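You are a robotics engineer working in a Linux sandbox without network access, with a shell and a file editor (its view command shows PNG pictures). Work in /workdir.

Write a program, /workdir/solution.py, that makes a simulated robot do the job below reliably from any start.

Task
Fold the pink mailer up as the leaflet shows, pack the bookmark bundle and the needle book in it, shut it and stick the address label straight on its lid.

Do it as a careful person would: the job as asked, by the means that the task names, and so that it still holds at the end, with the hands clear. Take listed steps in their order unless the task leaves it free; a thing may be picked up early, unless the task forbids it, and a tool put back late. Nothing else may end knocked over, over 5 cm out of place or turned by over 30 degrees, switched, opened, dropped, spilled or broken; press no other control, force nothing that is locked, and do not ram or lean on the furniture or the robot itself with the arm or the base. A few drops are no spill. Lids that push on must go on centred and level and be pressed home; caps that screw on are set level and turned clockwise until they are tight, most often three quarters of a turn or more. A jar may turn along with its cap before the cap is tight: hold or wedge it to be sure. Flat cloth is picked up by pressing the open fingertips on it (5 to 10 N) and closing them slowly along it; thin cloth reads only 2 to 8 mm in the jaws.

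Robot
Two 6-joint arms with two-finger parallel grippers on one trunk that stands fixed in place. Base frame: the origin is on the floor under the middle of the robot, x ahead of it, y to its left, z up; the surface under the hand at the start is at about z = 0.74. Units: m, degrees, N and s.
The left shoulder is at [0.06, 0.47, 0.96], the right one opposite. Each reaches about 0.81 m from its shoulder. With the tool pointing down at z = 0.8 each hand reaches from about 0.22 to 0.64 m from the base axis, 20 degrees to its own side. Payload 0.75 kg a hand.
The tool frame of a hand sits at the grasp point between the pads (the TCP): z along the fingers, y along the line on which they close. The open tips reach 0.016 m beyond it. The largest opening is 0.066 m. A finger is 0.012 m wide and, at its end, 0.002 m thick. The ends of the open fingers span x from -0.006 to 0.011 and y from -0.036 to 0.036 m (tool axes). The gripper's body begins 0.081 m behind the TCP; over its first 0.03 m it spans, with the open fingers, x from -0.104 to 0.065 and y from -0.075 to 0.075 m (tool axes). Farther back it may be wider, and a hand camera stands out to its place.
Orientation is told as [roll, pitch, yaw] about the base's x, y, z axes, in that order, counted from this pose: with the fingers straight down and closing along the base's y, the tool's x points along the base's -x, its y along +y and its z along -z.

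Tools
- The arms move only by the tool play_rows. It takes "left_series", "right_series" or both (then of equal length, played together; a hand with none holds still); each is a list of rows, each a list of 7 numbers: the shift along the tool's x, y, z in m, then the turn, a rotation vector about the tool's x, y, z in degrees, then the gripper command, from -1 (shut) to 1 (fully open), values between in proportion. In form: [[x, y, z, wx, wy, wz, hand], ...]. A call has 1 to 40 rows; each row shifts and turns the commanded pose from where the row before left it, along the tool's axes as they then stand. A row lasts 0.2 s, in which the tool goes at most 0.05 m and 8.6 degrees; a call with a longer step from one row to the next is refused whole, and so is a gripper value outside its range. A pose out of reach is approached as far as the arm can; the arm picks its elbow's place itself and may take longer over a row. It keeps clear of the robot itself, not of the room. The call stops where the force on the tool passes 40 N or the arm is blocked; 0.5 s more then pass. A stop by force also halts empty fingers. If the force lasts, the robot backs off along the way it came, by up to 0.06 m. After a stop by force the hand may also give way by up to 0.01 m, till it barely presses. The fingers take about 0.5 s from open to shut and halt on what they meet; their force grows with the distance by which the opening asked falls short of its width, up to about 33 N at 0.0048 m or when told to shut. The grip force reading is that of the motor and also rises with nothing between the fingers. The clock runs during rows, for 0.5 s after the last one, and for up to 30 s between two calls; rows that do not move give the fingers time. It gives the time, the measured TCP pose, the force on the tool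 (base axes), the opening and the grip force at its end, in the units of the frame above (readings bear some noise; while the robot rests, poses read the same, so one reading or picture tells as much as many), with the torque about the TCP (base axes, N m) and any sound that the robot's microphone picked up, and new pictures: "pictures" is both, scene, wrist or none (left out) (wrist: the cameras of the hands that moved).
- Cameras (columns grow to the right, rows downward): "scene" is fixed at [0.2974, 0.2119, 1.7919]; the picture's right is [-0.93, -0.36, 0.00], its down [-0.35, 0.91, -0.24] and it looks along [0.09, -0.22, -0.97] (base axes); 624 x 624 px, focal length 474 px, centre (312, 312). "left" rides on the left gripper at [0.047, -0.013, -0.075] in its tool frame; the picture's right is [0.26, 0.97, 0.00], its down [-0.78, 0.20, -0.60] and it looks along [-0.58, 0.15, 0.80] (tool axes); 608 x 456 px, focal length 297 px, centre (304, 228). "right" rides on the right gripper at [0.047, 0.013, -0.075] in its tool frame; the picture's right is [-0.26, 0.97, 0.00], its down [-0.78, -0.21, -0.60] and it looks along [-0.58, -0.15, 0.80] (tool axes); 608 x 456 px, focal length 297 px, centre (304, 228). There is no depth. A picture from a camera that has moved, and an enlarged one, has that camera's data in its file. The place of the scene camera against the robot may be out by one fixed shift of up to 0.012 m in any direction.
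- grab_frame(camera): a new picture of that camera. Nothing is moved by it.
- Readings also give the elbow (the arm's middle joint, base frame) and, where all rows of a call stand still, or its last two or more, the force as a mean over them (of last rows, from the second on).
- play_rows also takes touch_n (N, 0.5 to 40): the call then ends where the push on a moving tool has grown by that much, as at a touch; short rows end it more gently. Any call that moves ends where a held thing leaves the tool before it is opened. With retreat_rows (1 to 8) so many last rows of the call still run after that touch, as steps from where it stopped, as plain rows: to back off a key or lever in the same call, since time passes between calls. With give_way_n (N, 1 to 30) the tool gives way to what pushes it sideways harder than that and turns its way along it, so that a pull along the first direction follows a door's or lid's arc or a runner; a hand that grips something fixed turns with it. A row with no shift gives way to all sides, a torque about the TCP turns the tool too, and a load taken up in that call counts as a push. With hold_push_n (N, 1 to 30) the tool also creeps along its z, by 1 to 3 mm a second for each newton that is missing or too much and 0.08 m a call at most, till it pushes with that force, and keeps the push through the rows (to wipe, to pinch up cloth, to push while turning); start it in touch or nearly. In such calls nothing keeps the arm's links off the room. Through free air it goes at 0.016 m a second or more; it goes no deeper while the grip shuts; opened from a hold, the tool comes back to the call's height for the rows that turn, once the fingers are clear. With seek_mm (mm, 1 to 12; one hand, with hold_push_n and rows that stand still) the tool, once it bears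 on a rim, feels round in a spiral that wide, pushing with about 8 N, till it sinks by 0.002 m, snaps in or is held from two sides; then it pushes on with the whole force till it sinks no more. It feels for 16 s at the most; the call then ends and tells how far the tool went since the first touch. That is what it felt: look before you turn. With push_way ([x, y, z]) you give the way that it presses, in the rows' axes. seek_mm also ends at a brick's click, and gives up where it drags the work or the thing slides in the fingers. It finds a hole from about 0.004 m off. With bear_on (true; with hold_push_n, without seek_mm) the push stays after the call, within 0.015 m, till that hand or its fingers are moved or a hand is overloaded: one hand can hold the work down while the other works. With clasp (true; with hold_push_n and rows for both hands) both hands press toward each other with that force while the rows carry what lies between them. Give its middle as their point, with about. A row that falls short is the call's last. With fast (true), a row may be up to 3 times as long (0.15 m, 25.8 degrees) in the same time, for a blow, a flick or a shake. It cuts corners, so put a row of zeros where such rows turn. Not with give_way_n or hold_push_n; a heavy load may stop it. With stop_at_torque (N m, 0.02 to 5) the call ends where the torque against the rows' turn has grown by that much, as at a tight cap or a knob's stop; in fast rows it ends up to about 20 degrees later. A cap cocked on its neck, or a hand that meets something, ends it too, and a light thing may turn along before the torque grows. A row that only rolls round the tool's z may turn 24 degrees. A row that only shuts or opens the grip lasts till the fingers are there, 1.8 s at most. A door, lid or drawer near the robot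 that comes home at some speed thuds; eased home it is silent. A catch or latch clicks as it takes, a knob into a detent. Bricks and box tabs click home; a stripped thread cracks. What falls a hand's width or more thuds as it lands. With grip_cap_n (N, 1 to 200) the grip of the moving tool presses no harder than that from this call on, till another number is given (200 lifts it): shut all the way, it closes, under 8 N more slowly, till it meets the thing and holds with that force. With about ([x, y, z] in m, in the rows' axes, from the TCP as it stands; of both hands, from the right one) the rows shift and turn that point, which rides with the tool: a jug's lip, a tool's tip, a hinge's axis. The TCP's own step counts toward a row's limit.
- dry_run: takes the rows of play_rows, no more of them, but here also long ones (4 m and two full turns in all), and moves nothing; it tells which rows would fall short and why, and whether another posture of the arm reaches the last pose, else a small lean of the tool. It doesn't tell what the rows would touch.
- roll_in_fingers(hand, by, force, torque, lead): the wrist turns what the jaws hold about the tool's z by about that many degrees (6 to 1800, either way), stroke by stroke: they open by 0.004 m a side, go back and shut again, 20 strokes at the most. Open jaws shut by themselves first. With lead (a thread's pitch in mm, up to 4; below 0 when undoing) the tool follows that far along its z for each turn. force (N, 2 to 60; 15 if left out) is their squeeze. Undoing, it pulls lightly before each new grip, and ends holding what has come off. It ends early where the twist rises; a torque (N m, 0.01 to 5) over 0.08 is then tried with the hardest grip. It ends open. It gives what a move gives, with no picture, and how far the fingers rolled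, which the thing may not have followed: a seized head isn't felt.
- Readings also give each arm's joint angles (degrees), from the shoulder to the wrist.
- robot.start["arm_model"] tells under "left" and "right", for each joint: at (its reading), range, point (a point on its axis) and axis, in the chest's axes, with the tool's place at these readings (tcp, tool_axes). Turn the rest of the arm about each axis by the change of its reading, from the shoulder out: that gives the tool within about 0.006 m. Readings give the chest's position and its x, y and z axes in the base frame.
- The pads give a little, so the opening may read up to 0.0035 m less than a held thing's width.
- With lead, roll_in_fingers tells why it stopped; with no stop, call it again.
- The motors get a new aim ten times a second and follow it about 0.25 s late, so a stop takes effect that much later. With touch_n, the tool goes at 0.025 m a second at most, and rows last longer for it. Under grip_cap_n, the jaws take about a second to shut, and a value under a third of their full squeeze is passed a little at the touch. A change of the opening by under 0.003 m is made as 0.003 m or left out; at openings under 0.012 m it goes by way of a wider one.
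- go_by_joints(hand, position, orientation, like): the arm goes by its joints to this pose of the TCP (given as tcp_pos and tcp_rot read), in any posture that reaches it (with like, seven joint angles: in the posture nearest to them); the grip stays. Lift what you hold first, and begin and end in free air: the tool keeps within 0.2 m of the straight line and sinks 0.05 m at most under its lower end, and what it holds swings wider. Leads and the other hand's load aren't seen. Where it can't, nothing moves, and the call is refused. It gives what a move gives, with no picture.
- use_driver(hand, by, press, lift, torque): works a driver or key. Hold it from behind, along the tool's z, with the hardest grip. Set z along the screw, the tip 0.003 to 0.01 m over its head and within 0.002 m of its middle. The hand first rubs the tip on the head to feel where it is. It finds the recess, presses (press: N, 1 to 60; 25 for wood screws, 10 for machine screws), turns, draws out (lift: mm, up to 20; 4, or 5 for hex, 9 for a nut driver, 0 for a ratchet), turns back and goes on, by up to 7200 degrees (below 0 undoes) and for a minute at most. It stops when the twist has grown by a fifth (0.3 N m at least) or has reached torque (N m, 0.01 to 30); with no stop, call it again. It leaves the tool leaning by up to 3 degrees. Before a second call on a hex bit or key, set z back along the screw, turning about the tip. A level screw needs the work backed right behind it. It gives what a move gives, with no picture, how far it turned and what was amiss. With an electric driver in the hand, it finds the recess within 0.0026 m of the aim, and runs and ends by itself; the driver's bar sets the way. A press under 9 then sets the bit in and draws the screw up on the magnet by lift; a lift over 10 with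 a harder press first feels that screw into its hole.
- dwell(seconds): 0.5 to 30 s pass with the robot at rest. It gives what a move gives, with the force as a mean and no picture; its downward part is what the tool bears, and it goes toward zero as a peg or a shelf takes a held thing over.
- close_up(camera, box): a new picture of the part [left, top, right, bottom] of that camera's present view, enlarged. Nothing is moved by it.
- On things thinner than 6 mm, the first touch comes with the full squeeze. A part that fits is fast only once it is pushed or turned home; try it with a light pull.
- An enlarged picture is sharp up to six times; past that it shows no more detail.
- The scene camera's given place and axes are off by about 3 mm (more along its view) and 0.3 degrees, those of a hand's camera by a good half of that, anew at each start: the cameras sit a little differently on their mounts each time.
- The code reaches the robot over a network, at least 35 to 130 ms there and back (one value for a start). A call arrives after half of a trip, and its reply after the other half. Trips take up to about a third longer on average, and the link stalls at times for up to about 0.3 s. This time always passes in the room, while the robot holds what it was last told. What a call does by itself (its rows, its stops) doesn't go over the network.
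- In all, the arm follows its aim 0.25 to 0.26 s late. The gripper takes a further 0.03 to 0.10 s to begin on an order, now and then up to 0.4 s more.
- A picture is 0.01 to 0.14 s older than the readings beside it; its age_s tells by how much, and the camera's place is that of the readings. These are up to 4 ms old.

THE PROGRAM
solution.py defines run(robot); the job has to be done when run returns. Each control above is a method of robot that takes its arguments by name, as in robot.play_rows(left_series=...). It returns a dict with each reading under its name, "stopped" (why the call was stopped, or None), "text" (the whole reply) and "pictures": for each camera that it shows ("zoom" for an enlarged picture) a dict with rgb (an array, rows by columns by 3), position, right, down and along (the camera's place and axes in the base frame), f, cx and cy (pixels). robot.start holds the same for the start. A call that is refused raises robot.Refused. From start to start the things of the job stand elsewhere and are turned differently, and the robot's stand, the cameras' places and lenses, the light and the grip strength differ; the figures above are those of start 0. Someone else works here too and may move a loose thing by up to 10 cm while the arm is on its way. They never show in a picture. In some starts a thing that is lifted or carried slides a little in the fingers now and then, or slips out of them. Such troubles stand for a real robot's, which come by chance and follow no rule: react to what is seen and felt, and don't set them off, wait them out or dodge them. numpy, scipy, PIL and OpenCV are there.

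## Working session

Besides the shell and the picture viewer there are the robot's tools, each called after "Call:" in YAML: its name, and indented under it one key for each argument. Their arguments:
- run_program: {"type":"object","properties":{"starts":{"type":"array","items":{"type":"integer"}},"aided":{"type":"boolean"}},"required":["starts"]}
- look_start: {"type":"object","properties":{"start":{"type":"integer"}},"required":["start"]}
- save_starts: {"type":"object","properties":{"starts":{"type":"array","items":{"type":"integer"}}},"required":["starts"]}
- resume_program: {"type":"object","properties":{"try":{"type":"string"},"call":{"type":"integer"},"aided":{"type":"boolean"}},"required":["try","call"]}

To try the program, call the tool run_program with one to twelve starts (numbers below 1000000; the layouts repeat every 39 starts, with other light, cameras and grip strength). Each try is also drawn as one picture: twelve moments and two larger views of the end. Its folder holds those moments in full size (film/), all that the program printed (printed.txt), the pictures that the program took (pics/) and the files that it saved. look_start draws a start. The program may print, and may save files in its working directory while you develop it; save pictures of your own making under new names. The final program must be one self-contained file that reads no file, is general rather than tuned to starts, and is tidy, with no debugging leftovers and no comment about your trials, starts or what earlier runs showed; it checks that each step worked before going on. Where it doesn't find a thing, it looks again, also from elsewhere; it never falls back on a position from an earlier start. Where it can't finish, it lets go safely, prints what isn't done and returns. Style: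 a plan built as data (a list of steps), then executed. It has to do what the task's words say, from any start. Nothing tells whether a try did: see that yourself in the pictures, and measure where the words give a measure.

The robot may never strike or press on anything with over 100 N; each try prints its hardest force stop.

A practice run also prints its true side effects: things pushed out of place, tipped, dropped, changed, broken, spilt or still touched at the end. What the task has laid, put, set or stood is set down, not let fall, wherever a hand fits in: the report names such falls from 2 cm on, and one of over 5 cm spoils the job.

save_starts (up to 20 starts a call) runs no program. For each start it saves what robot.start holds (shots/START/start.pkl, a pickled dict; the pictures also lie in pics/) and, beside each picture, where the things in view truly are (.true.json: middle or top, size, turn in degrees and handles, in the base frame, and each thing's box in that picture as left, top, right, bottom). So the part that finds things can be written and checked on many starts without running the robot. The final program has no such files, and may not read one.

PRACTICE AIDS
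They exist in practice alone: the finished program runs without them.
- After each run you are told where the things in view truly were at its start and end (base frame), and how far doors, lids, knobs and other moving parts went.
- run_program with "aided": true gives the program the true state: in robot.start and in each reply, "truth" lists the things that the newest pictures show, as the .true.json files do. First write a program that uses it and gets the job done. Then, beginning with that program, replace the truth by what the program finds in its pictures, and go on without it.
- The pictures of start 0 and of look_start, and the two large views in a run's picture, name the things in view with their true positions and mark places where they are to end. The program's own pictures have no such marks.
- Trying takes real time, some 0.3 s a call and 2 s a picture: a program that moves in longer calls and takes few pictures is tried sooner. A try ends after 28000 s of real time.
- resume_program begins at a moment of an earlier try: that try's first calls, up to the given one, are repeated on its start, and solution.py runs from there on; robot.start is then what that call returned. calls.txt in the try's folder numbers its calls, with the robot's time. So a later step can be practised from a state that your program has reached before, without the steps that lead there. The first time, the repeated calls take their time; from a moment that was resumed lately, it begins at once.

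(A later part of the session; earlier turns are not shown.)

```bash
cd /workdir; cat src/g_fold.py src/i_plan.py
```

```text
## Folding
Edge=namedtuple('Edge','point outward span camera grip angle')
WING_EDGE=Edge((129.1,168),EX,56,EY,6,24)
EAR_EDGE=Edge((134.6,-77),EX,53,EY,6,28)
SIDE_EDGE=Edge((213.3,-22),EX,58,-EY,11,29)
def pry_pose(M,sg,edge,angle,width,side=0):
    """The inner fingertip stands beside a crease; the hand is turned about it by angle and leans sideways by side."""
    out=edge.outward; along=(sind(angle)*out-cosd(angle)*EZ)*cosd(side)+sind(side)*edge.camera
    T=posed(M,sg,np.array([*edge.point,2.6])-edge.span*out,along,cosd(angle)*out+sind(angle)*EZ,edge.camera,-width/2)
    return T@shift(-5.8*np.sign(side),0,0)
def pry_poses(M,sg,edge,side=0):
    down=pry_pose(M,sg,edge,-2,edge.span+8,side); return [up(down,40),down,pry_pose(M,sg,edge,edge.angle,edge.span,side)]
def pry(rig,h,name,edge):
    """Starts a flat flap: one fingertip stands beside its crease, the other takes its cut edge and lifts it."""
    arm=rig.arm[h]; width=min(66,edge.span+9); side=first_good((0,15,25,35),lambda side:ease(rig,h,pry_poses(rig.mailer,SIDE[h],edge,side))[0])[1]
    def place(angle,width): return pry_pose(rig.mailer,SIDE[h],edge,angle,width,side)
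    for roll in(-2,-2.7,-1.3):
        approach(rig,h,pry_poses(rig.mailer,SIDE[h],edge,side),width,name,then=[up(place(roll,width),14)])
        if rig.folds[name]>=6: return
        rig.move(h,up(place(roll,width),6),place(roll,width),Push(2.5*edge.grip+4),speed=20); dev('lag',arm.lag().round(1))
        arm.held_width=edge.span; rig.move(h,To(place(roll,edge.span+1),0),Grip(0,8),grip_cap_n=edge.grip); span=arm.opening; dev('pinch',name,round(span,1))
        if abs(span-edge.span)<7:
            arm.q_wanted=arm.solve(place(roll,span)); rig.folds[name]=edge.angle
            rig.move(h,place(edge.angle,span),turn=15,wait=2); dev('pried',round(arm.opening,1),angles=name); rig.folds[name]=4
        arm.held_width=0; rig.move(h,Push(1.5*edge.grip)); rig.move(h,To(arm.goal(),66,.8*arm.force),Push(0),up(arm.goal(),30),grip_cap_n=200); look(rig,name,slack=3)
        if rig.folds[name]>=6: return
    raise Trouble(f'the {name} does not come up')
Key=namedtuple('Key','angle x radius depth slope swing width')
def wall_pose(M,sg,wall,key):
    """The pad behind a long wall: its tip at x, radius from the crease and depth into the card."""
    out=EY if wall=='back' else -EY; along=-cosd(key.slope)*(cosd(key.swing)*EX+sind(key.swing)*out)-sind(key.slope)*EZ
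    return posed(M@folded(wall,{wall:key.angle}),sg,key.x*EX+(51.5+key.radius)*out+key.depth*EZ,along,EZ,out-.3*EX,-key.width/2)
def wall_keys(*rows): return [Key(*row) for row in rows]
def key_at(keys,angle): return Key(angle,*[np.interp(angle,[key.angle for key in keys],column) for column in list(zip(*keys))[1:]])
UNDER_WING=wall_keys((0,135,116,2,42,-12,66),(0,118,116,2,42,-12,66))
UNDER_EAR=wall_keys((0,150,26,5,42,-15,66),(1,124,26,4,42,-15,66),(0,105,42,5,44,-15,66))
OVERFOLD={'back':wall_keys((2,68,110,3,36,-10,66),(15,68,100,-3,26,-4,66),(30,72,82,0,12,8,66),(45,72,66,0,4,20,50),(60,72,53,0,0,28,20),(74,72,50,0,0,25,20),(88,72,50,0,-2,25,20),(103,72,50,0,-8,25,24),(119,72,50,0,-16,25,28),(130,72,50,0,-24,20,28),(141,72,50,0,-34,15,28),(150,72,50,0,-44,10,28),(157,72,50,0,-49,5,28),(158,72,50,0,-49,5,28)),
 'front':wall_keys((45,58,52,0,10,22,50),(63,52,52,0,1,30,28),(77,48,52,0,-4,30,28),(91,48,52,0,-8,30,28),(105,48,52,0,-15,30,29),(118,48,52,0,-21,30,30),(131,48,52,0,-27,30,31),(141,48,52,0,-33,30,31),(146,48,52,0,-37,30,31),(146.1,48,52,0,-37,30,31))}
LIFT_BACK=OVERFOLD['back'][:6]
LIFT_SPOTS=[((10,y,3),tilt,azimuth,roll) for y in(-5,12) for tilt in(35,48,18) for azimuth in(-30,-5,-55,15) for roll in(0,-30,30,-70)]
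EAR_SPOT=((30,0,3),20,-25,-120)
OVERFOLD_SPOT={'back':((0,-18,3),38,-75,-90),'front':((72,21,3),45,0,100)}
def crease_moment(wall,angle):
    """What it takes to bend a long wall this far for the first time, in N mm."""
    return 14*min(angle,.45*angle+4.4)+np.interp(angle,[122,138,158],[0,200,500] if wall=='back' else [0,0,300])
def push_wall(rig,h,wall,keys,rest=None,inward=0,across=0):
    """Pushes a long wall through these keys with the force that its crease needs, adding to it where the hand lags."""
    arm=rig.arm[h]; extra=0
    for key in keys:
        R=(rig.mailer@folded(wall,{wall:key.angle}))[:3,:3]; rig.folds[wall]=key.angle
        need=(crease_moment(wall,key.angle) if rest is None else 14*(key.angle-rest))/key.radius
        force=R@[-SIDE[h]*across*need*sind(key.angle)**2,-inward if wall=='back' else inward,need+extra+1e-3]
        rig.move(h,To(wall_pose(rig.mailer,SIDE[h],wall,key),key.width,force),speed=40,turn=15); extra=np.clip(extra+.8*arm.lacking(R[:,2]),-3,7)
        dev('push',key.angle,round(extra,1),force=h)
def way_behind(keys,angle,ear=0):
    """The keys that bring a finger from the side behind a long wall and its ear, which stand at these angles."""
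    key=key_at(keys,angle-2)._replace(width=50); high=key._replace(depth=min(0,47*sind(ear))-8,slope=key.slope+6,swing=max(key.swing,32))
    return [high._replace(x=150),high._replace(x=115),key._replace(depth=-5)]
def reach_behind(rig,h,wall,keys):
    """Brings a finger behind a wall that stands partly raised; returns the keys that are still to go."""
    def way(): return way_behind(keys,rig.folds[wall],rig.folds[LETTER[h]+wall+' ear'])
    approach(rig,h,[wall_pose(rig.mailer,SIDE[h],wall,key) for key in way()+keys[-3:]],50,wall)
    rig.move(h,*[wall_pose(rig.mailer,SIDE[h],wall,key) for key in way()])
    return [key for key in keys if key.angle>rig.folds[wall]+2]
def leave_wall(rig,h,wall,keys,angles,rest,ear):
    """Lets a long wall spring back through these angles, and takes the hand away from it."""
    push_wall(rig,h,wall,[key._replace(width=max(key.width,38)) for key in(key_at(keys,angle) for angle in angles)],rest); rig.folds.update({wall:rest-3,'L '+wall+' ear':ear,'R '+wall+' ear':ear})
    look(rig,slack=3); way=way_behind(keys,rest-3,ear); way[-1]=way[-1]._replace(depth=way[0].depth)
    rig.move(h,*[To(wall_pose(rig.mailer,SIDE[h],wall,key),46,(0,0,0)) for key in way[::-1]])
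def overfold(rig,h,wall):
    """Bends a long wall far past upright and keeps it there a while, so that it springs back to upright."""
    keys=reach_behind(rig,h,wall,OVERFOLD[wall]); how=dict(inward=3.5,across=.6*(wall=='front'))
    if wall=='back': push_wall(rig,h,wall,keys,**how); rig.folds['lid']=-30
    else:
        for low,high,ears in((0,120,20),(120,135,0),(135,144,-15),(144,180,-30)):
            push_wall(rig,h,wall,[key for key in keys if low<key.angle<=high],**how); rig.folds.update({ear:min(ears,rig.folds[ear]) for ear in('L front ear','R front ear')}); look(rig,slack=3)
    dev('overfolded',angles=wall); rig.call('dwell',seconds=30); dev('held',angles=wall)
    leave_wall(rig,h,wall,OVERFOLD[wall],(125,91),88,-22)
def ear_pinch(M,sg,wall_angle,ear_angle,swing,width=THICK):
    """The pads lie on the faces of a front ear, close to its crease."""
    ear='LR'[sg>0]+' front ear'; frame=M@folded(ear,{'front':wall_angle,ear:ear_angle})
    return posed(frame,sg,np.array([102,-93.5,0]),-cosd(swing)*EX+sind(swing)*EY,EZ,-EY,-width/2)
LIFT_FRONT=[(0,47,-15),(10,46,-12),(25,42,-3),(45,30,12),(70,18,24),(92,12,28)]
def lift_poses(M,h): return [wall_pose(M,SIDE[h],'back',key) for key in UNDER_WING+LIFT_BACK+way_behind(LIFT_BACK,33)[:1]]
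def lift_work(h): return [(h,pry_poses(np.eye(4),SIDE[h],WING_EDGE,22)),(h,lift_poses(np.eye(4),h))]
def raise_back(rig):
    """Starts the back wall by way of a lid wing."""
    look(rig,'back','lid'); h=handier(rig,lift_work); holder=OTHER[h]; wing=LETTER[h]+'wing'; make_room(rig,lift_work(h)); park(rig,holder)
    spot=best_spot(rig,holder,LIFT_SPOTS,{'back':72})
    if rig.folds['back']<8:
        pry(rig,h,wing,WING_EDGE); poses=lift_poses(rig.mailer,h); travel(rig,h,up(poses[0],60),ease(rig,h,poses)[1]); hold_floor(rig,holder,spot,20); look(rig)
        rig.move(h,up(lift_poses(rig.mailer,h)[0],6),free=True); rig.settle(h); keys=UNDER_WING+LIFT_BACK
    else:
        hold_floor(rig,holder,spot,20); keys=reach_behind(rig,h,'back',LIFT_BACK)
    push_wall(rig,h,'back',keys); dev('lifted',angles=('back','lid')); rig.folds[wing]=10; leave_wall(rig,h,'back',LIFT_BACK,(56,40),36,0)
def back_work(h):
    M=np.eye(4); sg=SIDE[h]; keys=OVERFOLD['back']; keys=way_behind(keys,33)+keys[3:6]+keys[7:-1:2]+way_behind(keys,85,-22)[::-2]
    return [(h,[wall_pose(M,sg,'back',key) for key in keys]),(OTHER[h],[stand(M,-sg,*OVERFOLD_SPOT['back'])]),*front_work()]
def front_work():
    M=np.eye(4); work=[('left',pry_poses(M,-1,EAR_EDGE)),('left',[wall_pose(M,-1,'front',UNDER_EAR[0])]+[ear_pinch(M,-1,*key) for key in LIFT_FRONT]),('left',[wall_pose(M,-1,'front',key) for key in way_behind(OVERFOLD['front'],43)[:1]+OVERFOLD['front'][:-1:3]])]
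    return work+[('right',[stand(M,1,*spot)]) for spot in(EAR_SPOT,OVERFOLD_SPOT['front'])]
def stand_back(rig):
    look(rig,'back','lid'); h=handier(rig,back_work); pin(rig,OTHER[h],OVERFOLD_SPOT['back'],back_work(h),27); overfold(rig,h,'back')
def raise_front(rig):
    """Starts the front wall by its left ear."""
    h='left'; ear='L front ear'; make_room(rig,front_work()); park(rig,'right'); look(rig,'front')
    if rig.folds['front']<7: pry(rig,h,ear,EAR_EDGE)
    keys=[key._replace(angle=max(key.angle,rig.folds['front']-3)) for key in UNDER_EAR]; lift=[key for key in LIFT_FRONT if key[0]>keys[0].angle+3]; start=(keys[0].angle,*LIFT_FRONT[0][1:])
    poses=[wall_pose(rig.mailer,-1,'front',key) for key in keys]+[ear_pinch(rig.mailer,-1,*key) for key in lift]
    travel(rig,h,shift(0,30,60)@poses[0],ease(rig,h,poses)[1],66); hold_floor(rig,'right',EAR_SPOT); look(rig)
    rig.move(h,up(wall_pose(rig.mailer,-1,'front',keys[0]),4),free=True); rig.settle(h)
    rig.folds[ear]=47; rig.move(h,*[wall_pose(rig.mailer,-1,'front',key) for key in keys],ear_pinch(rig.mailer,-1,*start,66),To(ear_pinch(rig.mailer,-1,*start,4),4),speed=40); pinch(rig,h,THICK,'front ear')
    for key in lift:
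        rig.folds.update({'front':key[0],ear:key[1]}); normal=(rig.mailer@folded('front',rig.folds))[:3,2]
        rig.move(h,To(ear_pinch(rig.mailer,-1,*key),None,normal*crease_moment('front',key[0])/42),speed=40,turn=15); dev('lift',key[0],round(rig.arm[h].opening,1),angles='front',force=h)
    rig.folds.update({'front':45,ear:20}); T=ear_pinch(rig.mailer,-1,45,22,16); rig.move(h,To(T,None,(0,0,0))); unpinch(rig,h,26,back(T,55))
def stand_front(rig):
    hold_floor(rig,'right',OVERFOLD_SPOT['front'],26); overfold(rig,'left','front')
def wall_is_raised(rig,wall):
    look(rig,wall,'lid',slack=3); return rig.folds[wall]>=(26 if wall=='back' else 33)
def wall_stands(rig,wall):
    look(rig,wall,'lid',slack=3); return rig.folds[wall]>=79
# The fingers pass astride a long wall: x of the tips, how far the inner pad is before the card, the opening.
EAR_WAY=[(155,-32,14),(116,-32,14),(120,6,26),(110,26,34),(92,32,38),(76,31,37),(72,34,30),(65,28,24),(61,17,13)]
EAR_WAY_OUT=[(72,40,36),(80,46,43),(92,50,50),(110,46,50),(140,40,50)]
def ear_way(M,sg,wall,angle,keys): return [To(wall_pose(M,sg,wall,Key(angle,x,28,gap-width,0,32,width)),width) for x,gap,width in keys]
def fold_ear(rig,h,wall):
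    """Sweeps an ear in with the inner finger and squeezes it toward its wall, so that it springs back to square."""
    ear=LETTER[h]+wall+' ear'; look(rig,'front','back',ear); steady(rig,h,*side_work(rig,h,'ears'))
    def way(keys): return ear_way(rig.mailer,SIDE[h],wall,rig.folds[wall],keys)
    def way_behind_ear(): gap=min(-24,47*sind(rig.folds[ear])-14); return [(x,gap,width) for x,_,width in EAR_WAY[:2]]
    approach(rig,h,way(way_behind_ear()+EAR_WAY[2:]),14,wall,ear)
    for keys,angle,speed in((way_behind_ear()+EAR_WAY[2:6],100,50),(EAR_WAY[6:8],135,30),(EAR_WAY[8:],160,15)): rig.folds[ear]=angle; rig.move(h,*way(keys),speed=speed)
    rig.call('dwell',seconds=6); dev('squeezed',round(rig.arm[h].opening,1),angles=ear,force=h); rig.folds[ear]=94; rig.move(h,*way(EAR_WAY_OUT),speed=40)
def ear_is_in(rig,h,wall):
    ear=LETTER[h]+wall+' ear'; look(rig,ear); return rig.folds[ear]>80
def side_pose(M,sg,x,z,slope,camera,offset):
    """The fingers point in across a side of the blank and down by slope; the tip of one pad is at x, z."""
    return posed(M,sg,np.array([x,-3*(camera[1]<0),z]),-cosd(slope)*EX-sind(slope)*EZ,sind(slope)*EX-cosd(slope)*EZ,camera,offset)
def hook_way(M,sg,keys): return [side_pose(M,sg,x,z,slope,EY,33) for x,z,slope in keys]
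def roll_way(M,sg,keys): return [To(side_pose(M,sg,x,z,slope,-EY,-width/2),width) for x,z,slope,width in keys]
HOOK=[(223,34,57),(223,4,57),(204,4,55),(189,14,46),(177,38,35),(151,69,28),(122,87,28),(92,92,28)]
UNHOOK=[(130,83,28),(165,60,30),(215,62,34),(215,110,60)]
ROLL_UP=[(205,68,84,66),(170,76,80,66),(135,90,74,66),(100,88,72,66),(80,84,72,66)]
ROLL_IN=[(67,72,72,62),(61,56,72,52),(53,44,76,54),(62,39,84,42),(70,36,94,33),(73,34,101,29)]
ROLL_AGAIN=[(97,100,72,44),(97,59,72,44),(81,60,72,44),(68,63,72,44),(70,61,74,25),(69,53,76,26),(63,45,79,32),(57,36,85,38),(63,33,93,33),(71,33,100,26)]
ROLL_SHUT=[(76,35,100,24),(80,36,94,16),(83,36,89,10),(83,39,86,10)]
ROLL_DOWN=[(83,36,88,10),(83,30,92,10),(83,26,96,10),(83,25,99,10),(83,24,100,10),(83,22,100,10),(83,20,100,10)]
DOWN_GRIPS=(24,24,24,24,20,17,14)
ROLL_OFF=[(83,30,92,10),(84,75,90,10)]
PRESS=[(85.5,82,90,0),(85.5,69,90,0),(85.5,62,90,0)]
def is_curled(rig,h): return rig.folds[LETTER[h]+'top']+rig.folds[LETTER[h]+'inner']>85
def side_work(rig,h,stage):
    """The runs of poses for a stage of the work on one side; the left side is done in one place."""
    M=np.eye(4); sg=SIDE[h]; roll=ROLL_AGAIN[::3] if is_curled(rig,h) else ROLL_UP[::2]+ROLL_IN[2::3]
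    stages={'ears':[[to.pose for to in ear_way(M,sg,wall,min(87,rig.folds[wall]),[(155,-42,14),*EAR_WAY[2::2]])] for wall in('front','back')],'pry':[pry_poses(M,sg,SIDE_EDGE)],
            'hook':[hook_way(M,sg,HOOK[1::2]+UNHOOK[-2:])],'roll':[[to.pose for to in roll_way(M,sg,roll+ROLL_DOWN[-1:])]]}
    return stages[stage] if h=='right' else sum(stages.values(),[])
def raise_side(rig,h):
    """Gets a finger under a side of the blank and breaks the crease of its outer wall."""
    side=LETTER[h]; sg=SIDE[h]
    steady(rig,h,*side_work(rig,h,'pry')); pry(rig,h,side+'inner',SIDE_EDGE); steady(rig,h,*side_work(rig,h,'hook'))
    way=hook_way(rig.mailer,sg,HOOK); approach(rig,h,way,66,then=[up(way[1],10)])
    way=hook_way(rig.mailer,sg,HOOK); rig.folds.update({side+'outer':84,side+'top':6,side+'inner':16}); rig.move(h,up(way[1],3),*way[1:],speed=50); dev('hooked',angles=side+'outer',force=h)
    rig.folds.update({side+'outer':44,side+'top':4,side+'inner':14}); rig.move(h,*hook_way(rig.mailer,sg,UNHOOK),speed=80)
def side_is_raised(rig,h):
    side=LETTER[h]; look(rig,side+'outer',side+'inner'); return at(folded(side+'inner',rig.folds),(213*SIDE[h],0,0))[2]>76
def roll_side(rig,h):
    """Rolls a side over the ears, squeezes the double wall shut and slides down it till its tab clicks home."""
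    side=LETTER[h]; arm=rig.arm[h]; steady(rig,h,*side_work(rig,h,'roll'))
    rise,roll=(ROLL_AGAIN[:2],ROLL_AGAIN[2:]) if is_curled(rig,h) else (ROLL_UP,ROLL_IN)
    def way(keys): return roll_way(rig.mailer,SIDE[h],keys)
    approach(rig,h,way(rise+roll+ROLL_DOWN),rise[0][3]); rig.clicked=False; rig.folds[side+'outer']=90; rig.move(h,*way(rise),speed=50)
    rig.folds.update({side+'top':90,side+'inner':45,side+'front ear':90,side+'back ear':90})
    for to in way(roll): rig.move(h,to,speed=30,turn=20); dev('roll',angles=(side+'outer',side+'top',side+'inner'),force=h)
    rig.folds[side+'inner']=90
    for to in way(ROLL_SHUT):
        rig.move(h,To(to.pose,0),Grip(0),speed=10,turn=10,grip_cap_n=24); dev('shut',round(arm.opening,1),angles=(side+'outer',side+'top',side+'inner'),force=h)
        if arm.opening<10.5: break
    for to,grip in zip(way(ROLL_DOWN),DOWN_GRIPS):
        if rig.clicked or not 7<arm.opening<13: break
        rig.move(h,to.pose,speed=15,wait=1,grip_cap_n=grip); dev('down',round(arm.opening,1),rig.clicked,angles=(side+'outer',side+'top',side+'inner'),force=h)
    rig.move(h,way(ROLL_OFF)[0].pose,speed=30); unpinch(rig,h,24,way(ROLL_OFF)[1].pose)
def side_stands(rig,h):
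    """Whether the tab holds a rolled side upright; if the side has sprung back, this sees how it lies now."""
    names=[LETTER[h]+name for name in('outer','top','inner')]; look(rig,*names,slack=2,otherwise=dict(zip(names,(52,54,62)))); stands=rig.folds[names[0]]>82
    if stands: rig.folds.update(dict.fromkeys(names,90))
    return stands
def lock_side(rig,h):
    """Rolls a side in; then presses on top of it, which seats its tab and squares the long walls."""
    def way(): return [to.pose for to in roll_way(rig.mailer,SIDE[h],PRESS)]
    if rig.folds[LETTER[h]+'outer']<90:
        roll_side(rig,h)
        if not side_stands(rig,h): raise Trouble(f'the {h} side has sprung back')
    approach(rig,h,way(),0); above,over,on_top=way(); rig.move(h,over); rig.move(h,on_top,Push(30),Grip(0,2),Push(0),above,speed=15); rig.locked.add(h)
    dev('pressed',rig.clicked,angles=[LETTER[h]+x for x in('outer','top','inner')])
def side_is_locked(rig,h): return side_stands(rig,h) and h in rig.locked
def turn_flap(rig,h,name,grip,angle,rest,seconds):
    """Pinches a flap of the lid and turns it by angle; grip gives the hand's pose for each angle of the flap."""
    start=rig.folds[name]; turns=np.linspace(start,angle,5)[1:]
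    approach(rig,h,[back(grip(start),55),*map(grip,[start,*turns])],50,'lid',name); start=rig.folds[name]
    rig.move(h,back(grip(start),45),grip(start)); pinch(rig,h,THICK,name)
    for rig.folds[name] in turns: rig.move(h,grip(rig.folds[name]),turn=20)
    rig.call('dwell',seconds=seconds); dev('turned',angles=name); rig.folds[name]=rest
    rig.move(h,grip((angle+rest)/2),grip(rest+2)); unpinch(rig,h,30,back(grip(rest+2),58))
def tuck_pose(M,folds,angle): return posed(M@folded('tuck',dict(folds,tuck=angle)),1,np.array([52,233.9,THICK/2]),-cosd(25)*EX-sind(25)*EY,EZ,EY)
def fold_tuck(rig):
    look(rig,'lid','tuck'); poses=[tuck_pose(np.eye(4),rig.folds,angle) for angle in(0,60,120)]; steady(rig,'right',[back(poses[0],55),*poses])
    turn_flap(rig,'right','tuck',lambda angle:tuck_pose(rig.mailer,rig.folds,angle),120,66,10)
def tuck_is_bent(rig):
    look(rig,'lid','tuck'); return rig.folds['tuck']>55
def wing_pose(M,sg,folds,angle):
    wing='LR'[sg>0]+' wing'; return posed(M@folded(wing,{**folds,wing:angle}),sg,np.array([99.5,160,THICK/2]),-sind(55)*EX-cosd(55)*EY,EZ,EY)
def lid_way(M,sg,folds,keys):
    """Both pads lie along the lid: x of their tips, how far the front one is before the card, the opening, the push."""
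    frame=M@folded('lid',folds)
    return [To(posed(frame,sg,np.array([x,160.5,gap-width]),-cosd(35)*EX-sind(35)*EY,EZ,EY-.3*EX,-width/2),width,-sg*push*M[:3,0]) for x,gap,width,push in keys]
WING_WAY=[(140,28,40,0),(106,28,40,0),(94,36,48,3),(79,38,48,7),(65,35,41,8),(55,28,30,5),(48,18,17,0),(47,15,14,0)]
WING_WAY_OUT=[(56,36,40,0),(70,48,54,0),(84,54,62,0),(102,54,62,0),(140,46,62,0)]
def fold_wing(rig,h):
    """Turns a wing of the lid in, then squeezes it toward the lid, so that it springs back to a little past square."""
    wing=LETTER[h]+'wing'; sg=SIDE[h]; look(rig,'lid',wing); turns=[wing_pose(np.eye(4),sg,rig.folds,angle) for angle in(0,55,108)]
    steady(rig,h,[back(turns[0],55),*turns],[to.pose for to in lid_way(np.eye(4),sg,rig.folds,WING_WAY[::3])])
    if rig.folds[wing]<45: turn_flap(rig,h,wing,lambda angle:wing_pose(rig.mailer,sg,rig.folds,angle),108,55,3)
    approach(rig,h,lid_way(rig.mailer,sg,rig.folds,WING_WAY),40,'lid')
    for to,rig.folds[wing] in zip(lid_way(rig.mailer,sg,rig.folds,WING_WAY),(55,55,70,90,110,130,150,156)): rig.move(h,to,speed=30)
    rig.call('dwell',seconds=5); dev('squeezed',angles=wing); rig.folds[wing]=96; rig.move(h,*lid_way(rig.mailer,sg,rig.folds,WING_WAY_OUT),speed=40)
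def wing_is_in(rig,h):
    wing=LETTER[h]+'wing'; look(rig,'lid',wing); return rig.folds[wing]>88
## The job
Step=namedtuple('Step','name do check arguments',defaults=((),))
def side_steps(h):
    return [Step(f'fold the {h} front ear in',fold_ear,ear_is_in,(h,'front')),Step(f'fold the {h} back ear in',fold_ear,ear_is_in,(h,'back')),
            Step(f'raise the {h} side',raise_side,side_is_raised,(h,)),Step(f'roll the {h} side in and lock it',lock_side,side_is_locked,(h,))]
PLAN=[Step('find the things',survey,is_surveyed),Step('raise the back wall',raise_back,lambda rig:wall_is_raised(rig,'back')),Step('stand the back wall up',stand_back,lambda rig:wall_stands(rig,'back')),
 Step('raise the front wall',raise_front,lambda rig:wall_is_raised(rig,'front')),Step('stand the front wall up',stand_front,lambda rig:wall_stands(rig,'front')),
 *side_steps('left'),*side_steps('right'),Step('bend the tuck flap',fold_tuck,tuck_is_bent),
 Step('fold the right wing in',fold_wing,wing_is_in,('right',)),Step('fold the left wing in',fold_wing,wing_is_in,('left',)),Step('set the mailer out for packing',set_out,is_set_out),
 Step('pack the bookmark bundle',pack,is_packed,('bookmark bundle',)),Step('pack the needle book',pack,is_packed,('needle book',)),Step('shut the lid',shut,is_shut),
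 Step('peel the label off its feeder',peel_label,label_is_held),Step('lay the label on the lid',lay_label,label_is_laid),Step('let go of the label',leave_label,label_is_on),Step('rub the label down',rub_label,label_is_on),Step('take the hands away',stand_clear,is_clear)]
TRIES=4
def attempt(rig,action,*arguments):
    """What the action returns; if it runs into trouble, the hands draw back and that is None."""
    try: return action(rig,*arguments)
    except Trouble as trouble:
        print(f'Trouble: {trouble}.'); dev('TROUBLE',trouble); withdraw(rig)
def carry_out(rig,step):
    """Repeats a step till its check finds it done."""
    for _ in range(TRIES):
        attempt(rig,step.do,*step.arguments)
        if attempt(rig,step.check,*step.arguments): return True
        dev('NOT DONE',step.name)
    return False
def run(robot):
    rig=Rig(robot)
    for number,step in enumerate(PLAN):
        if not carry_out(rig,step):
            withdraw(rig); attempt(rig,stand_clear); print('Not done: '+'; '.join(later.name for later in PLAN[number:-1])+'.')
            return
        print(f'Done: {step.name}.')
```

```bash
cd /workdir; cat src/ee_find.py; sed -n 150,230p runs/087_start19/log.txt | cut -c1-200 | head -5; sed -n 1,30p runs/087_start23/log.txt | cut -c1-160; awk '/ == 7 /,/ == 8 /' runs/087_start23/log.txt | cut -c1-200;  awk '/ == 12 /,/unsure 0 339/' runs/087_start23/log.txt | cut -c1-220
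```

```text
## Finding things
Item=namedtuple('Item','size floor')
ITEMS={'bookmark bundle':Item((132,46,16),3),'needle book':Item((76,52,16),19)}
TRAY_FLOOR=TABLE+5
FEEDER_TOP=TABLE+75.3
WORK_AREA=on_table(350,30,-90)
def peer(rig,h,frame,distance=230):
    """A view from above of the place at frame, for which this free hand is taken there."""
    other=rig.arm[OTHER[h]]; busy=cKDTree(np.vstack([arm_points(other.h,other.q+other.offset,other.opening),at(rig.mailer,card_points(rig.folds))])); above=shift(*frame[:3,3])@Rz(-90)
    poses=[stand(above,SIDE[h],(0,0,0),tilt,azimuth,roll)@shift(0,0,-distance)@Ry(30)@shift(-45,0,91) for tilt in(20,35,5) for azimuth in(0,-60,60,-120) for roll in(0,90,-90,180)]
    rating,T=first_good(poses,lambda T:ease(rig,h,[T],busy)[0],24); dev('peer',h,round(rating))
    if rating<5: raise Trouble(f'the {h} hand has no room to look from')
    let_go(rig,h); travel(rig,h,T,ease(rig,h,[T])[1],66); rig.settle(h)
    return view_from(rig,h)
def is_sure(fit,names):
    doubt=dict(zip(['tilt','x','y','yaw',*NAMED[1:]],np.sqrt(np.diag(fit.covariance))))
    return is_clean(fit) and max(doubt['x'],doubt['y'],2*doubt['yaw'],*[doubt[name]/2.5 for name in names])<2
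def look(rig,*names,slack=1,otherwise=None):
    """Sees how the mailer lies and how the named creases stand. It is trouble if it is far from where it should be.

    otherwise gives the angles that the creases would have if the last move had failed.
    """
    expected=rig.mailer; pivot=sum(90*SIDE[h] for h in HANDS if rig.arm[h].holds=='wall'); guesses=[rig.folds]+([{**rig.folds,**otherwise}] if otherwise else [])
    def see(M): return max((see_mailer(views,M,folds,names,slack,pivot) for folds in guesses),key=worth)
    hands=[h for h in HANDS if not rig.arm[h].carries]; views=take_views(rig,at(expected,card_points(rig.folds)),hands); fit=see(expected)
    for h in HANDS:
        if not is_sure(fit,names) and is_parked(rig,h):
            dev('unsure',round(fit.explained),round(fit.stray)); views.append(peer(rig,h,fit.mailer,320)); park(rig,h); fit=see(fit.mailer)
    if fit.explained<60: raise Trouble('the mailer is not to be seen')
    doubts=zip(NAMED[1:],np.sqrt(np.diag(fit.covariance))[4:]); loose=loose_creases(rig.folds); rig.mailer=on_table(*fit.mailer[:2,3],yaw_of(fit.mailer))
    rig.folds.update({name:fit.folds[name] for name,doubt in doubts if name in names or doubt<2 and name in loose})
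    for h,view,camera in zip(hands,views[1:],fit.cameras[1:]):
        if is_clean(fit) and not rig.arm[h].force.any(): rig.arm[h].correct(camera@inv(view.T))
    length,angle=apart(expected,rig.mailer)
    if length>15*slack or angle>8*slack: raise Trouble('the mailer has moved')
def find(rig,name,h,plane,extent,turn=90):
    """Searches a plane for a thing, from where the cameras are and then from above several places."""
    views=take_views(rig,around(plane,extent),[h])
    for place in(None,*around(plane,extent/3)):
        if place is not None: views=[*views[:2],peer(rig,h,shift(*place),330)]
        T,seen=search_thing(views,name,plane,extent,turn); dev('find',name,round(seen,2))
        if seen>.45: return T
    raise Trouble(f'the {name} is not to be seen')
Sighting=namedtuple('Sighting','q mounted camera weight')
SURVEY_POSES=[((130,20,120),10,0,0),((110,-30,110),35,25,10),((120,60,130),25,10,70),((140,0,100),20,20,-35)]
def sight_blank(rig):
    """For each hand, where the flat blank shows its camera to be in several postures."""
    M=rig.mailer; middle=on_table(np.clip(M[0,3],320,380),M[1,3],-90); sightings={h:[] for h in HANDS}
    for point,roll,pitch,yaw in SURVEY_POSES:
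        poses={h:pose(at(middle,np.multiply(point,(sg,1,1))),(Rx(sg*roll)@Ry(pitch)@Rz(sg*yaw))[:3,:3]@DOWN) for h,sg in SIDE.items()}
        rig.play({h:arm.plan([Grip(66,1),Swing(arm.solve(poses[h],bend=1))],60,25) for h,arm in rig.arm.items()},wait=3,free=True)
        for h,arm in rig.arm.items():
            view=view_from(rig,h); fit=fit_camera(view,M,rig.folds,(12,4),30); dev('sight',h,round(fit.explained),round(fit.stray))
            weight=np.linalg.cholesky(np.linalg.inv(fit.covariance[-6:,-6:]+np.diag(np.repeat([.5,.09],3))**2)).T
            if is_clean(fit) and fit.explained>250: sightings[h].append(Sighting(arm.q,inv(fk(h,arm.q+arm.offset))@view.T@inv(arm.mount),fit.cameras[0],weight))
    if min(map(len,sightings.values()))<3: raise Trouble('a hand did not get enough views of the blank')
    return sightings
def fit_camera(view,M,folds,doubt,start):
    view.doubt=np.repeat(doubt,3); return fit_mailer([view],M,folds,np.full(len(NAMED)+2,.01),start)
def calibrate(rig,sightings):
    """Finds how far the joints' readings and the cameras' mounts are off, together with the true place of the blank."""
    doubt=np.r_[np.tile([.4,.4,.5,1,1,4,1.5,1.5,1.5,.17,.17,.17],2),12,12,2]; seen_at=rig.mailer
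    def blank(x): return seen_at@shift(*x[24:26],0)@Rz(x[26])
    def misses(x):
        for h,own in zip(HANDS,x[:24].reshape(2,12)):
            for q,mounted,camera,weight in sightings[h]:
                T=seen_at@inv(blank(x))@fk(h,q+own[:6])@mounted@twist(own[6:]); yield from weight@np.r_[T[:3,3]-camera[:3,3],rotvec(T[:3,:3]@camera[:3,:3].T)]
    best=least_squares(lambda x:np.r_[list(misses(x)),x/doubt],np.zeros(27),x_scale=doubt); dev('calibrated',round(best.cost),best.x[[5,17,24,25,26]].round(1))
    if best.cost>150: raise Trouble('the views of the blank do not agree')
    for arm,own in zip(rig.arm.values(),best.x[:24].reshape(2,12)): arm.offset=arm.usual_offset=own[:6]; arm.mount=twist(own[6:])
    rig.mailer=blank(best.x)
def find_blank(rig,views):
    fit=fit_mailer(views,search_mailer(views,WORK_AREA,rig.folds,240,56),rig.folds,[20,20,10]+[.01]*(len(NAMED)-1),20); dev('blank',round(fit.explained),round(fit.stray))
    if fit.explained>300: return fit.mailer
def survey(rig):
    """Finds the blank, calibrates the arms and the cameras by it, and finds the feeder and the tray."""
    scenes=take_views(rig,around(WORK_AREA,300),()); stand_clear(rig); scenes+=take_views(rig,around(WORK_AREA,300),()); blank=find_blank(rig,scenes)
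    if blank is None: blank=find_blank(rig,[peer(rig,'left',WORK_AREA,380)]); park(rig,'left')
    if blank is None: raise Trouble('the blank is not to be seen')
    rig.mailer=blank; calibrate(rig,sight_blank(rig)); stand_clear(rig)
    rig.scene_pose=max((fit_camera(view,rig.mailer,rig.folds,(8,.4),25) for view in scenes),key=worth).cameras[0]
    tray=find(rig,'tray','left',shift(400,360,TABLE+13),200); rig.things['tray']=(up(tray,-3),np.array([85,115,11])); find_label(rig)
    rig.far_end=max(575,at(rig.mailer,card_points(rig.folds))[:,0].max()+10)
def is_surveyed(rig):
    """The calibration holds only if the blank has stayed where it was."""
    before=rig.mailer; look(rig,slack=.5); return len(rig.things)==2 and apart(before,rig.mailer)[0]<4
def find_label(rig):
    label=find(rig,'feeder','right',shift(400,-330,FEEDER_TOP)@Rz(-90),220,70); rig.things['feeder']=(label@shift(0,36,-37),np.array([60,71,38]))
    return label
def find_item(rig,name):
    """The pose of a thing's top, which is a little lower if it is not in the tray."""
    top=find(rig,name,'left',shift(400,300,TRAY_FLOOR+ITEMS[name].size[2]),280); in_tray=box_room(rig.things['tray'],top[None,:3,3])<5
    return top if in_tray else up(top,TABLE-TRAY_FLOOR)
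def look_again(rig,h,name,T):
    """Where a thing is now that the hand is about to take."""
    now,seen=search_thing([view_from(rig,h)],name,T,32,20); length,angle=apart(T,now); dev('again',name,round(seen,2),round(length),round(angle))
    if seen<.35 or length>25 or angle>15: raise Trouble(f'the {name} has moved')
    return now
0 0 == 0 find the things
4 6 blank 1503 51
6 10 sight left 349 52
7 10 sight right 538 13
9 13 sight left 765 17
10 13 sight right 636 13
12 17 sight left 408 6
13 17 sight right 450 10
15 22 sight left 392 4
16 22 sight right 411 50
16 22 calibrated 23 [ -2.   -2.8 -17.4   2.1   0.9]
20 29 thing tray err(1.2,8.7,1.2) z746 0
20 29 find tray 0.88
22 29 thing feeder err(-4.5,13.1,-0.5) z815 0
22 29 find feeder 0.51
25 29 look (0.1,-0.1,-0.0) err(-7.5,4.7,0.9) 1511/33
25 29 == 1 raise the back wall
28 29 look (-0.1,-0.1,-0.0) err(-7.6,4.6,0.8) 1555/27 back=3/999(e2,s2) lid=-3/999(e0,s2)
31 29 look (-0.1,-0.0,-0.0) err(-7.6,4.6,0.8) 1498/38
31 29 place 20 [305. -10.] -90
31 29 spot left 16 ((170, 0, 3), 15, 0, 0)
36 39 look (0.2,0.2,0.0) err(-7.4,4.7,0.9) 1629/31
37 41 hold left lag[1 0 0] F[ 1  5 12]
37 41 spot right 16 ((170, 0, 3), 30, 80, 0)
42 48 look (-0.1,-0.2,-0.0) err(-7.5,4.5,0.8) 1337/33
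43 50 hold right lag[-2  1 -1] F[ 1  0 19]
44 53 dragged left lag[ 6 -4  0] F[ 1  6 14]
44 53 dragged right lag[3 4 0] F[  7 -12  20]
49 56 look (-4.1,2.4,-2.1) err(-6.5,7.1,0.9) 1586/32
50 60 spot left 16 ((10, -5, 3), 35, -55, 0)
372 535 == 7 raise the left side
377 542 look (-0.3,0.1,-0.0) err(-7.9,6.8,0.6) 1343/32 LI=1/0(e0,s5)
378 545 lag [ 0.4 -1.3  0. ]
379 547 pinch L inner 56.2
380 550 stop: stopped in row 13 (left hand): the force on the tool passed its limit at 40 N (the reading
380 550 TROUBLE a hand was stopped
385 556 look (3.9,2.3,-0.5) err(-7.9,7.3,1.1) 1253/28 LO=0/0(e-1,s2) LI=6/8(e29,s5)
385 556 NOT DONE raise the left side
388 556 look (-0.3,0.1,-0.0) err(-8.2,7.3,1.1) 1258/26
394 565 look (0.2,-0.5,0.1) err(-8.0,6.8,1.2) 1383/32
395 568 hold right lag[1 0 0] F[ 1 -2 21]
398 568 look (-0.4,0.5,-0.0) err(-8.4,7.3,1.2) 1325/28
404 576 look (0.0,-0.1,0.1) err(-8.4,7.2,1.3) 1362/37 LI=8/8(e6,s5)
409 584 look (-0.1,-0.0,-0.1) err(-8.5,7.2,1.2) 1515/31
410 589 hooked lag[ 4 -2  2] F[-6 -8  5]
414 593 look (0.4,0.3,0.0) err(-7.9,6.5,1.3) 1665/46 LO=36/999(e44,s1) LI=9/12(e14,s4)
414 593 == 8 roll the left side in and lock it
541 757 == 12 roll the right side in and lock it
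544 757 look (0.1,0.0,0.0) err(-7.0,7.7,0.8) 1268/26
549 766 look (-0.4,0.0,0.1) err(-7.3,7.8,0.9) 1120/22
551 771 roll lag[-9 -5 -1] F[14 -9  5]
552 773 roll lag[-4 -6 -4] F[ 9 -6  6]
553 774 roll lag[-2 -4 -3] F[ 9 -7  5]
554 775 roll lag[ 2 -2 -6] F[ 7 -7  3]
555 777 roll lag[ 4  0 -4] F[10 -7  4]
556 778 roll lag[ 3  0 -5] F[11 -8  3]
557 780 shut 15.9 lag[ 5  1 -4] F[-7  3  0]
558 782 shut 8.8 lag[ 3  1 -3] F[-10   6   1]
559 783 down 8.3 False lag[ 4  1 -4] F[-11   6  -1]
560 784 down 8.6 False lag[  4   1 -10] F[ 12 -10  13]
561 786 down 9.1 False lag[  4   0 -13] F[ 16 -13  18]
562 787 heard: click
562 787 down 9.9 True lag[  3   0 -13] F[ 14 -12  17]
567 791 look (-0.1,-3.0,-1.4) err(-6.6,7.6,0.5) 855/24 RO=89/90(e90,s1) RT=68/79(e90,s9) RI=72/100(e90,s10)
567 791 look (-0.1,-3.0,-1.4) err(-6.6,7.6,0.5) 859/24 RO=89/90(e52,s1) RT=67/79(e54,s9) RI=69/100(e62,s10)
572 797 unsettled right 6 0.9
575 797 look (6.7,-4.4,0.6) err(-6.9,8.1,0.1) 718/21 RT=90/75(e90,s1) RI=90/104(e90,s2)
576 798 stop: stopped in row 2 (right hand): the force on the tool passed its limit at 40 N (the reading
576 798 TROUBLE a hand was stopped
580 801 look (-11.3,2.1,1.3) err(-9.0,15.5,0.4) 584/86 RO=93/90(e90,s2) RT=40/85(e90,s11) RI=87/95(e90,s11)
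580 801 look (-11.3,2.1,1.3) err(-9.0,15.5,0.4) 581/86 RO=95/90(e52,s2) RT=62/85(e54,s10) RI=66/95(e62,s11)
580 801 NOT DONE roll the right side in and lock it
585 805 look (-6.1,5.9,2.4) err(-10.9,16.6,1.8) 627/89
587 811 pressed True
590 811 look (-1.8,4.3,1.1) err(-10.8,11.9,1.9) 899/66 RO=100/90(e90,s1) RT=85/82(e90,s11) RI=84/99(e90,s10)
590 811 look (-2.5,4.4,1.0) err(-11.4,12.1,1.9) 855/75 RO=84/90(e52,s1) RT=68/82(e54,s9) RI=69/99(e62,s11)
590 811 == 13 bend the tuck flap
593 811 look (-0.6,-0.2,0.1) err(-11.3,11.7,2.1) 917/57 lid=-29/999(e-25,s1) tuck=-0/999(e-1,s2)
596 811 look (-0.4,0.3,-0.1) err(-11.8,11.9,2.0) 1002/60
602 820 look (0.0,0.0,0.0) err(431.5,-270.0,158.0) 0/102
602 820 unsure 0 102
602 820 peer right 24
606 833 look (0.0,0.0,0.0)  0/102
606 833 TROUBLE the mailer is not to be seen
609 833 look (0.0,0.0,0.0) err(470.2,-26.0,-173.0) 0/339 lid=-30/-34(e-30,s15) tuck=-0/0(e-0,s15)
609 833 unsure 0 339
```

```bash
cd /workdir; ls runs/087_start23 | head -80 | tr '\n' ' '; ls runs/087_start23/film; sed -n '566,603p' runs/087_start23/calls.txt | cut -c1-260; cat tmp/see.py
```

```text
calls.txt film film.png log.txt pics printed.txt rec_0006_cal0.pkl rec_0007_cal1.pkl rec_0009_cal2.pkl rec_0010_cal3.pkl rec_0012_cal4.pkl rec_0013_cal5.pkl rec_0015_cal6.pkl rec_0016_cal7.pkl rec_0018_cal8.pkl rec_0018_cal9.pkl rec_0020_thing.pkl rec_0022_thing.pkl rec_0025_look.pkl rec_0028_look.pkl rec_0031_look.pkl rec_0036_look.pkl rec_0042_look.pkl rec_0049_look.pkl rec_0055_look.pkl rec_0063_look.pkl rec_0069_look.pkl rec_0073_look.pkl rec_0088_look.pkl rec_0092_look.pkl rec_0095_look.pkl rec_0098_look.pkl rec_0107_look.pkl rec_0113_look.pkl rec_0120_look.pkl rec_0127_look.pkl rec_0133_look.pkl rec_0140_look.pkl rec_0148_look.pkl rec_0152_look.pkl rec_0161_look.pkl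 rec_0180_look.pkl rec_0184_look.pkl rec_0187_look.pkl rec_0198_look.pkl rec_0204_look.pkl rec_0211_look.pkl rec_0215_look.pkl rec_0220_look.pkl rec_0228_look.pkl rec_0237_look.pkl rec_0241_look.pkl rec_0255_look.pkl rec_0262_look.pkl rec_0268_look.pkl rec_0278_look.pkl rec_0282_look.pkl rec_0286_look.pkl rec_0291_look.pkl rec_0297_look.pkl rec_0301_look.pkl rec_0304_look.pkl rec_0307_look.pkl rec_0318_look.pkl rec_0324_look.pkl rec_0331_look.pkl rec_0337_look.pkl rec_0341_look.pkl rec_0346_look.pkl rec_0356_look.pkl rec_0359_look.pkl rec_0364_look.pkl rec_0372_look.pkl rec_0377_look.pkl rec_0385_look.pkl rec_0388_look.pkl rec_0394_look.pkl rec_0398_look.pkl rec_0404_look.pkl rec_0409_look.pkl 00_0s.png
01_47s.png
02_73s.png
03_113s.png
04_145s.png
05_209s.png
06_286s.png
07_397s.png
08_505s.png
09_698s.png
10_818s.png
11_933s.png
566 790.8 s grab_frame
567 790.9 s grab_frame
568 792.7 s play_rows
569 793.7 s play_rows
570 794.6 s play_rows
571 795.6 s play_rows
572 796.6 s play_rows
573 796.6 s close_up
574 796.7 s grab_frame
575 796.8 s grab_frame
576 797.9 s play_rows
577 801.3 s play_rows
578 801.3 s close_up
579 801.4 s grab_frame
580 801.5 s grab_frame
581 803.9 s play_rows
582 804.9 s play_rows
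583 804.9 s close_up
584 805.0 s grab_frame
585 805.1 s grab_frame
586 806.6 s play_rows
587 810.7 s play_rows
588 810.8 s close_up
589 810.9 s grab_frame
590 811.0 s grab_frame
591 811.5 s close_up
592 811.5 s grab_frame
593 811.6 s grab_frame
594 811.8 s close_up
595 811.9 s grab_frame
596 812.0 s grab_frame
597 818.3 s play_rows
598 819.3 s play_rows
599 820.3 s play_rows
600 820.3 s close_up
601 820.4 s grab_frame
602 820.5 s grab_frame
603 826.4 s play_rows
"""python3 tmp/see.py RUN.START height cols calls... : recorded views (new format), with the fit drawn if -f"""
from vt import *
def rload(f):
    d=pickle.load(open(f,'rb')); V=[]
    for c,T,doubt in d['views']:
        c['rgb']=cv2.imdecode(c['rgb'],1); v=View(c,T,(1,1)); v.doubt=doubt; V.append(v)
    return d,V
def rdir(a): return glob.glob(f'/workdir/runs/{int(a.split(".")[0]):03d}_start{a.split(".")[1]}')[0]
if __name__=='__main__':
    A=[a for a in sys.argv[1:] if a!='-f']; R=rdir(A[0]); h=int(A[1]); cols=int(A[2]); rows=[]
    for n in A[3:]:
        f=min(glob.glob(R+'/rec_*'),key=lambda f:abs(int(f.split('rec_')[1][:4])-int(n))); d,V=rload(f)
        if '-f' in sys.argv and d['kind']=='look':
            fit=see_mailer(V,*d['args']); tf=true_folds(d['truth']); print(f[-13:],round(fit.explained),round(fit.stray),*[f'{ab(k)}={fit.folds[k]:.0f}/{v:.0f}' for k,v in tf.items() if abs(fit.folds[k]-v)>4]); r=draw(V,dict(pictures={i:v.picture for i,v in enumerate(V)}),fit,h)
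        else:
            r=np.hstack([cv2.resize(v.picture['rgb'][...,::-1],None,fx=h/v.picture['rgb'].shape[0],fy=h/v.picture['rgb'].shape[0],interpolation=cv2.INTER_AREA) for v in V])
        r=np.pad(r,((0,0),(0,4*h),(0,0)))[:,:int(3.7*h)].copy(); cv2.putText(r,f.split('rec_')[1][:-4],(4,16),0,.55,(0,255,255),2); rows.append(r)
    while len(rows)%cols: rows.append(rows[0]*0)
    cv2.imwrite('/workdir/tmp/sheet.png',np.vstack([np.hstack(rows[i:i+cols]) for i in range(0,len(rows),cols)]))
```

View /workdir/runs/087_start23/film.png

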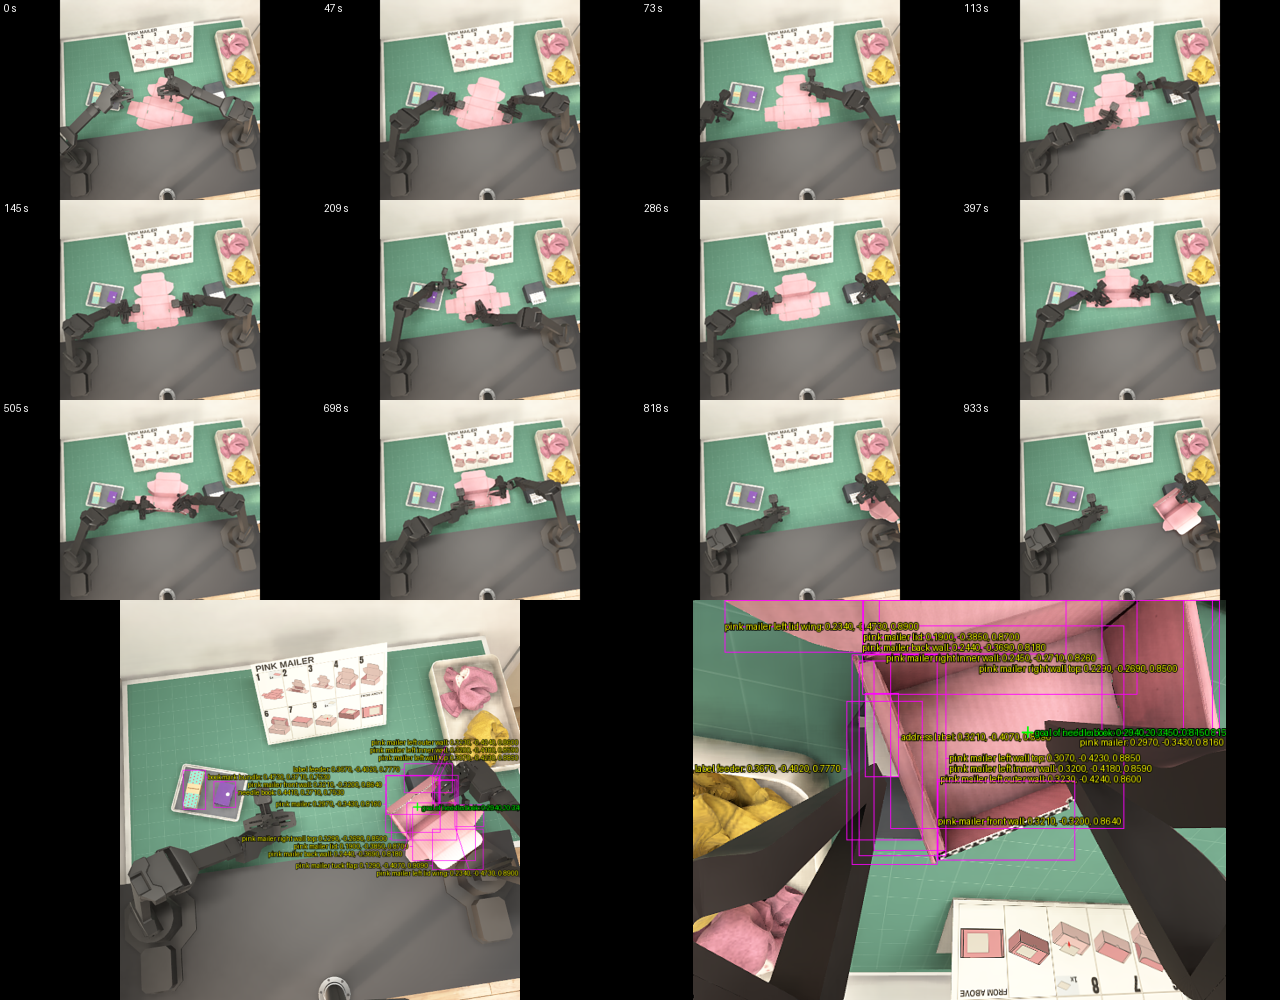

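```bash
cd /workdir/tmp; python3 see.py 87.23 260 1 567 575 580 590 602
```

```text
(no output)
```

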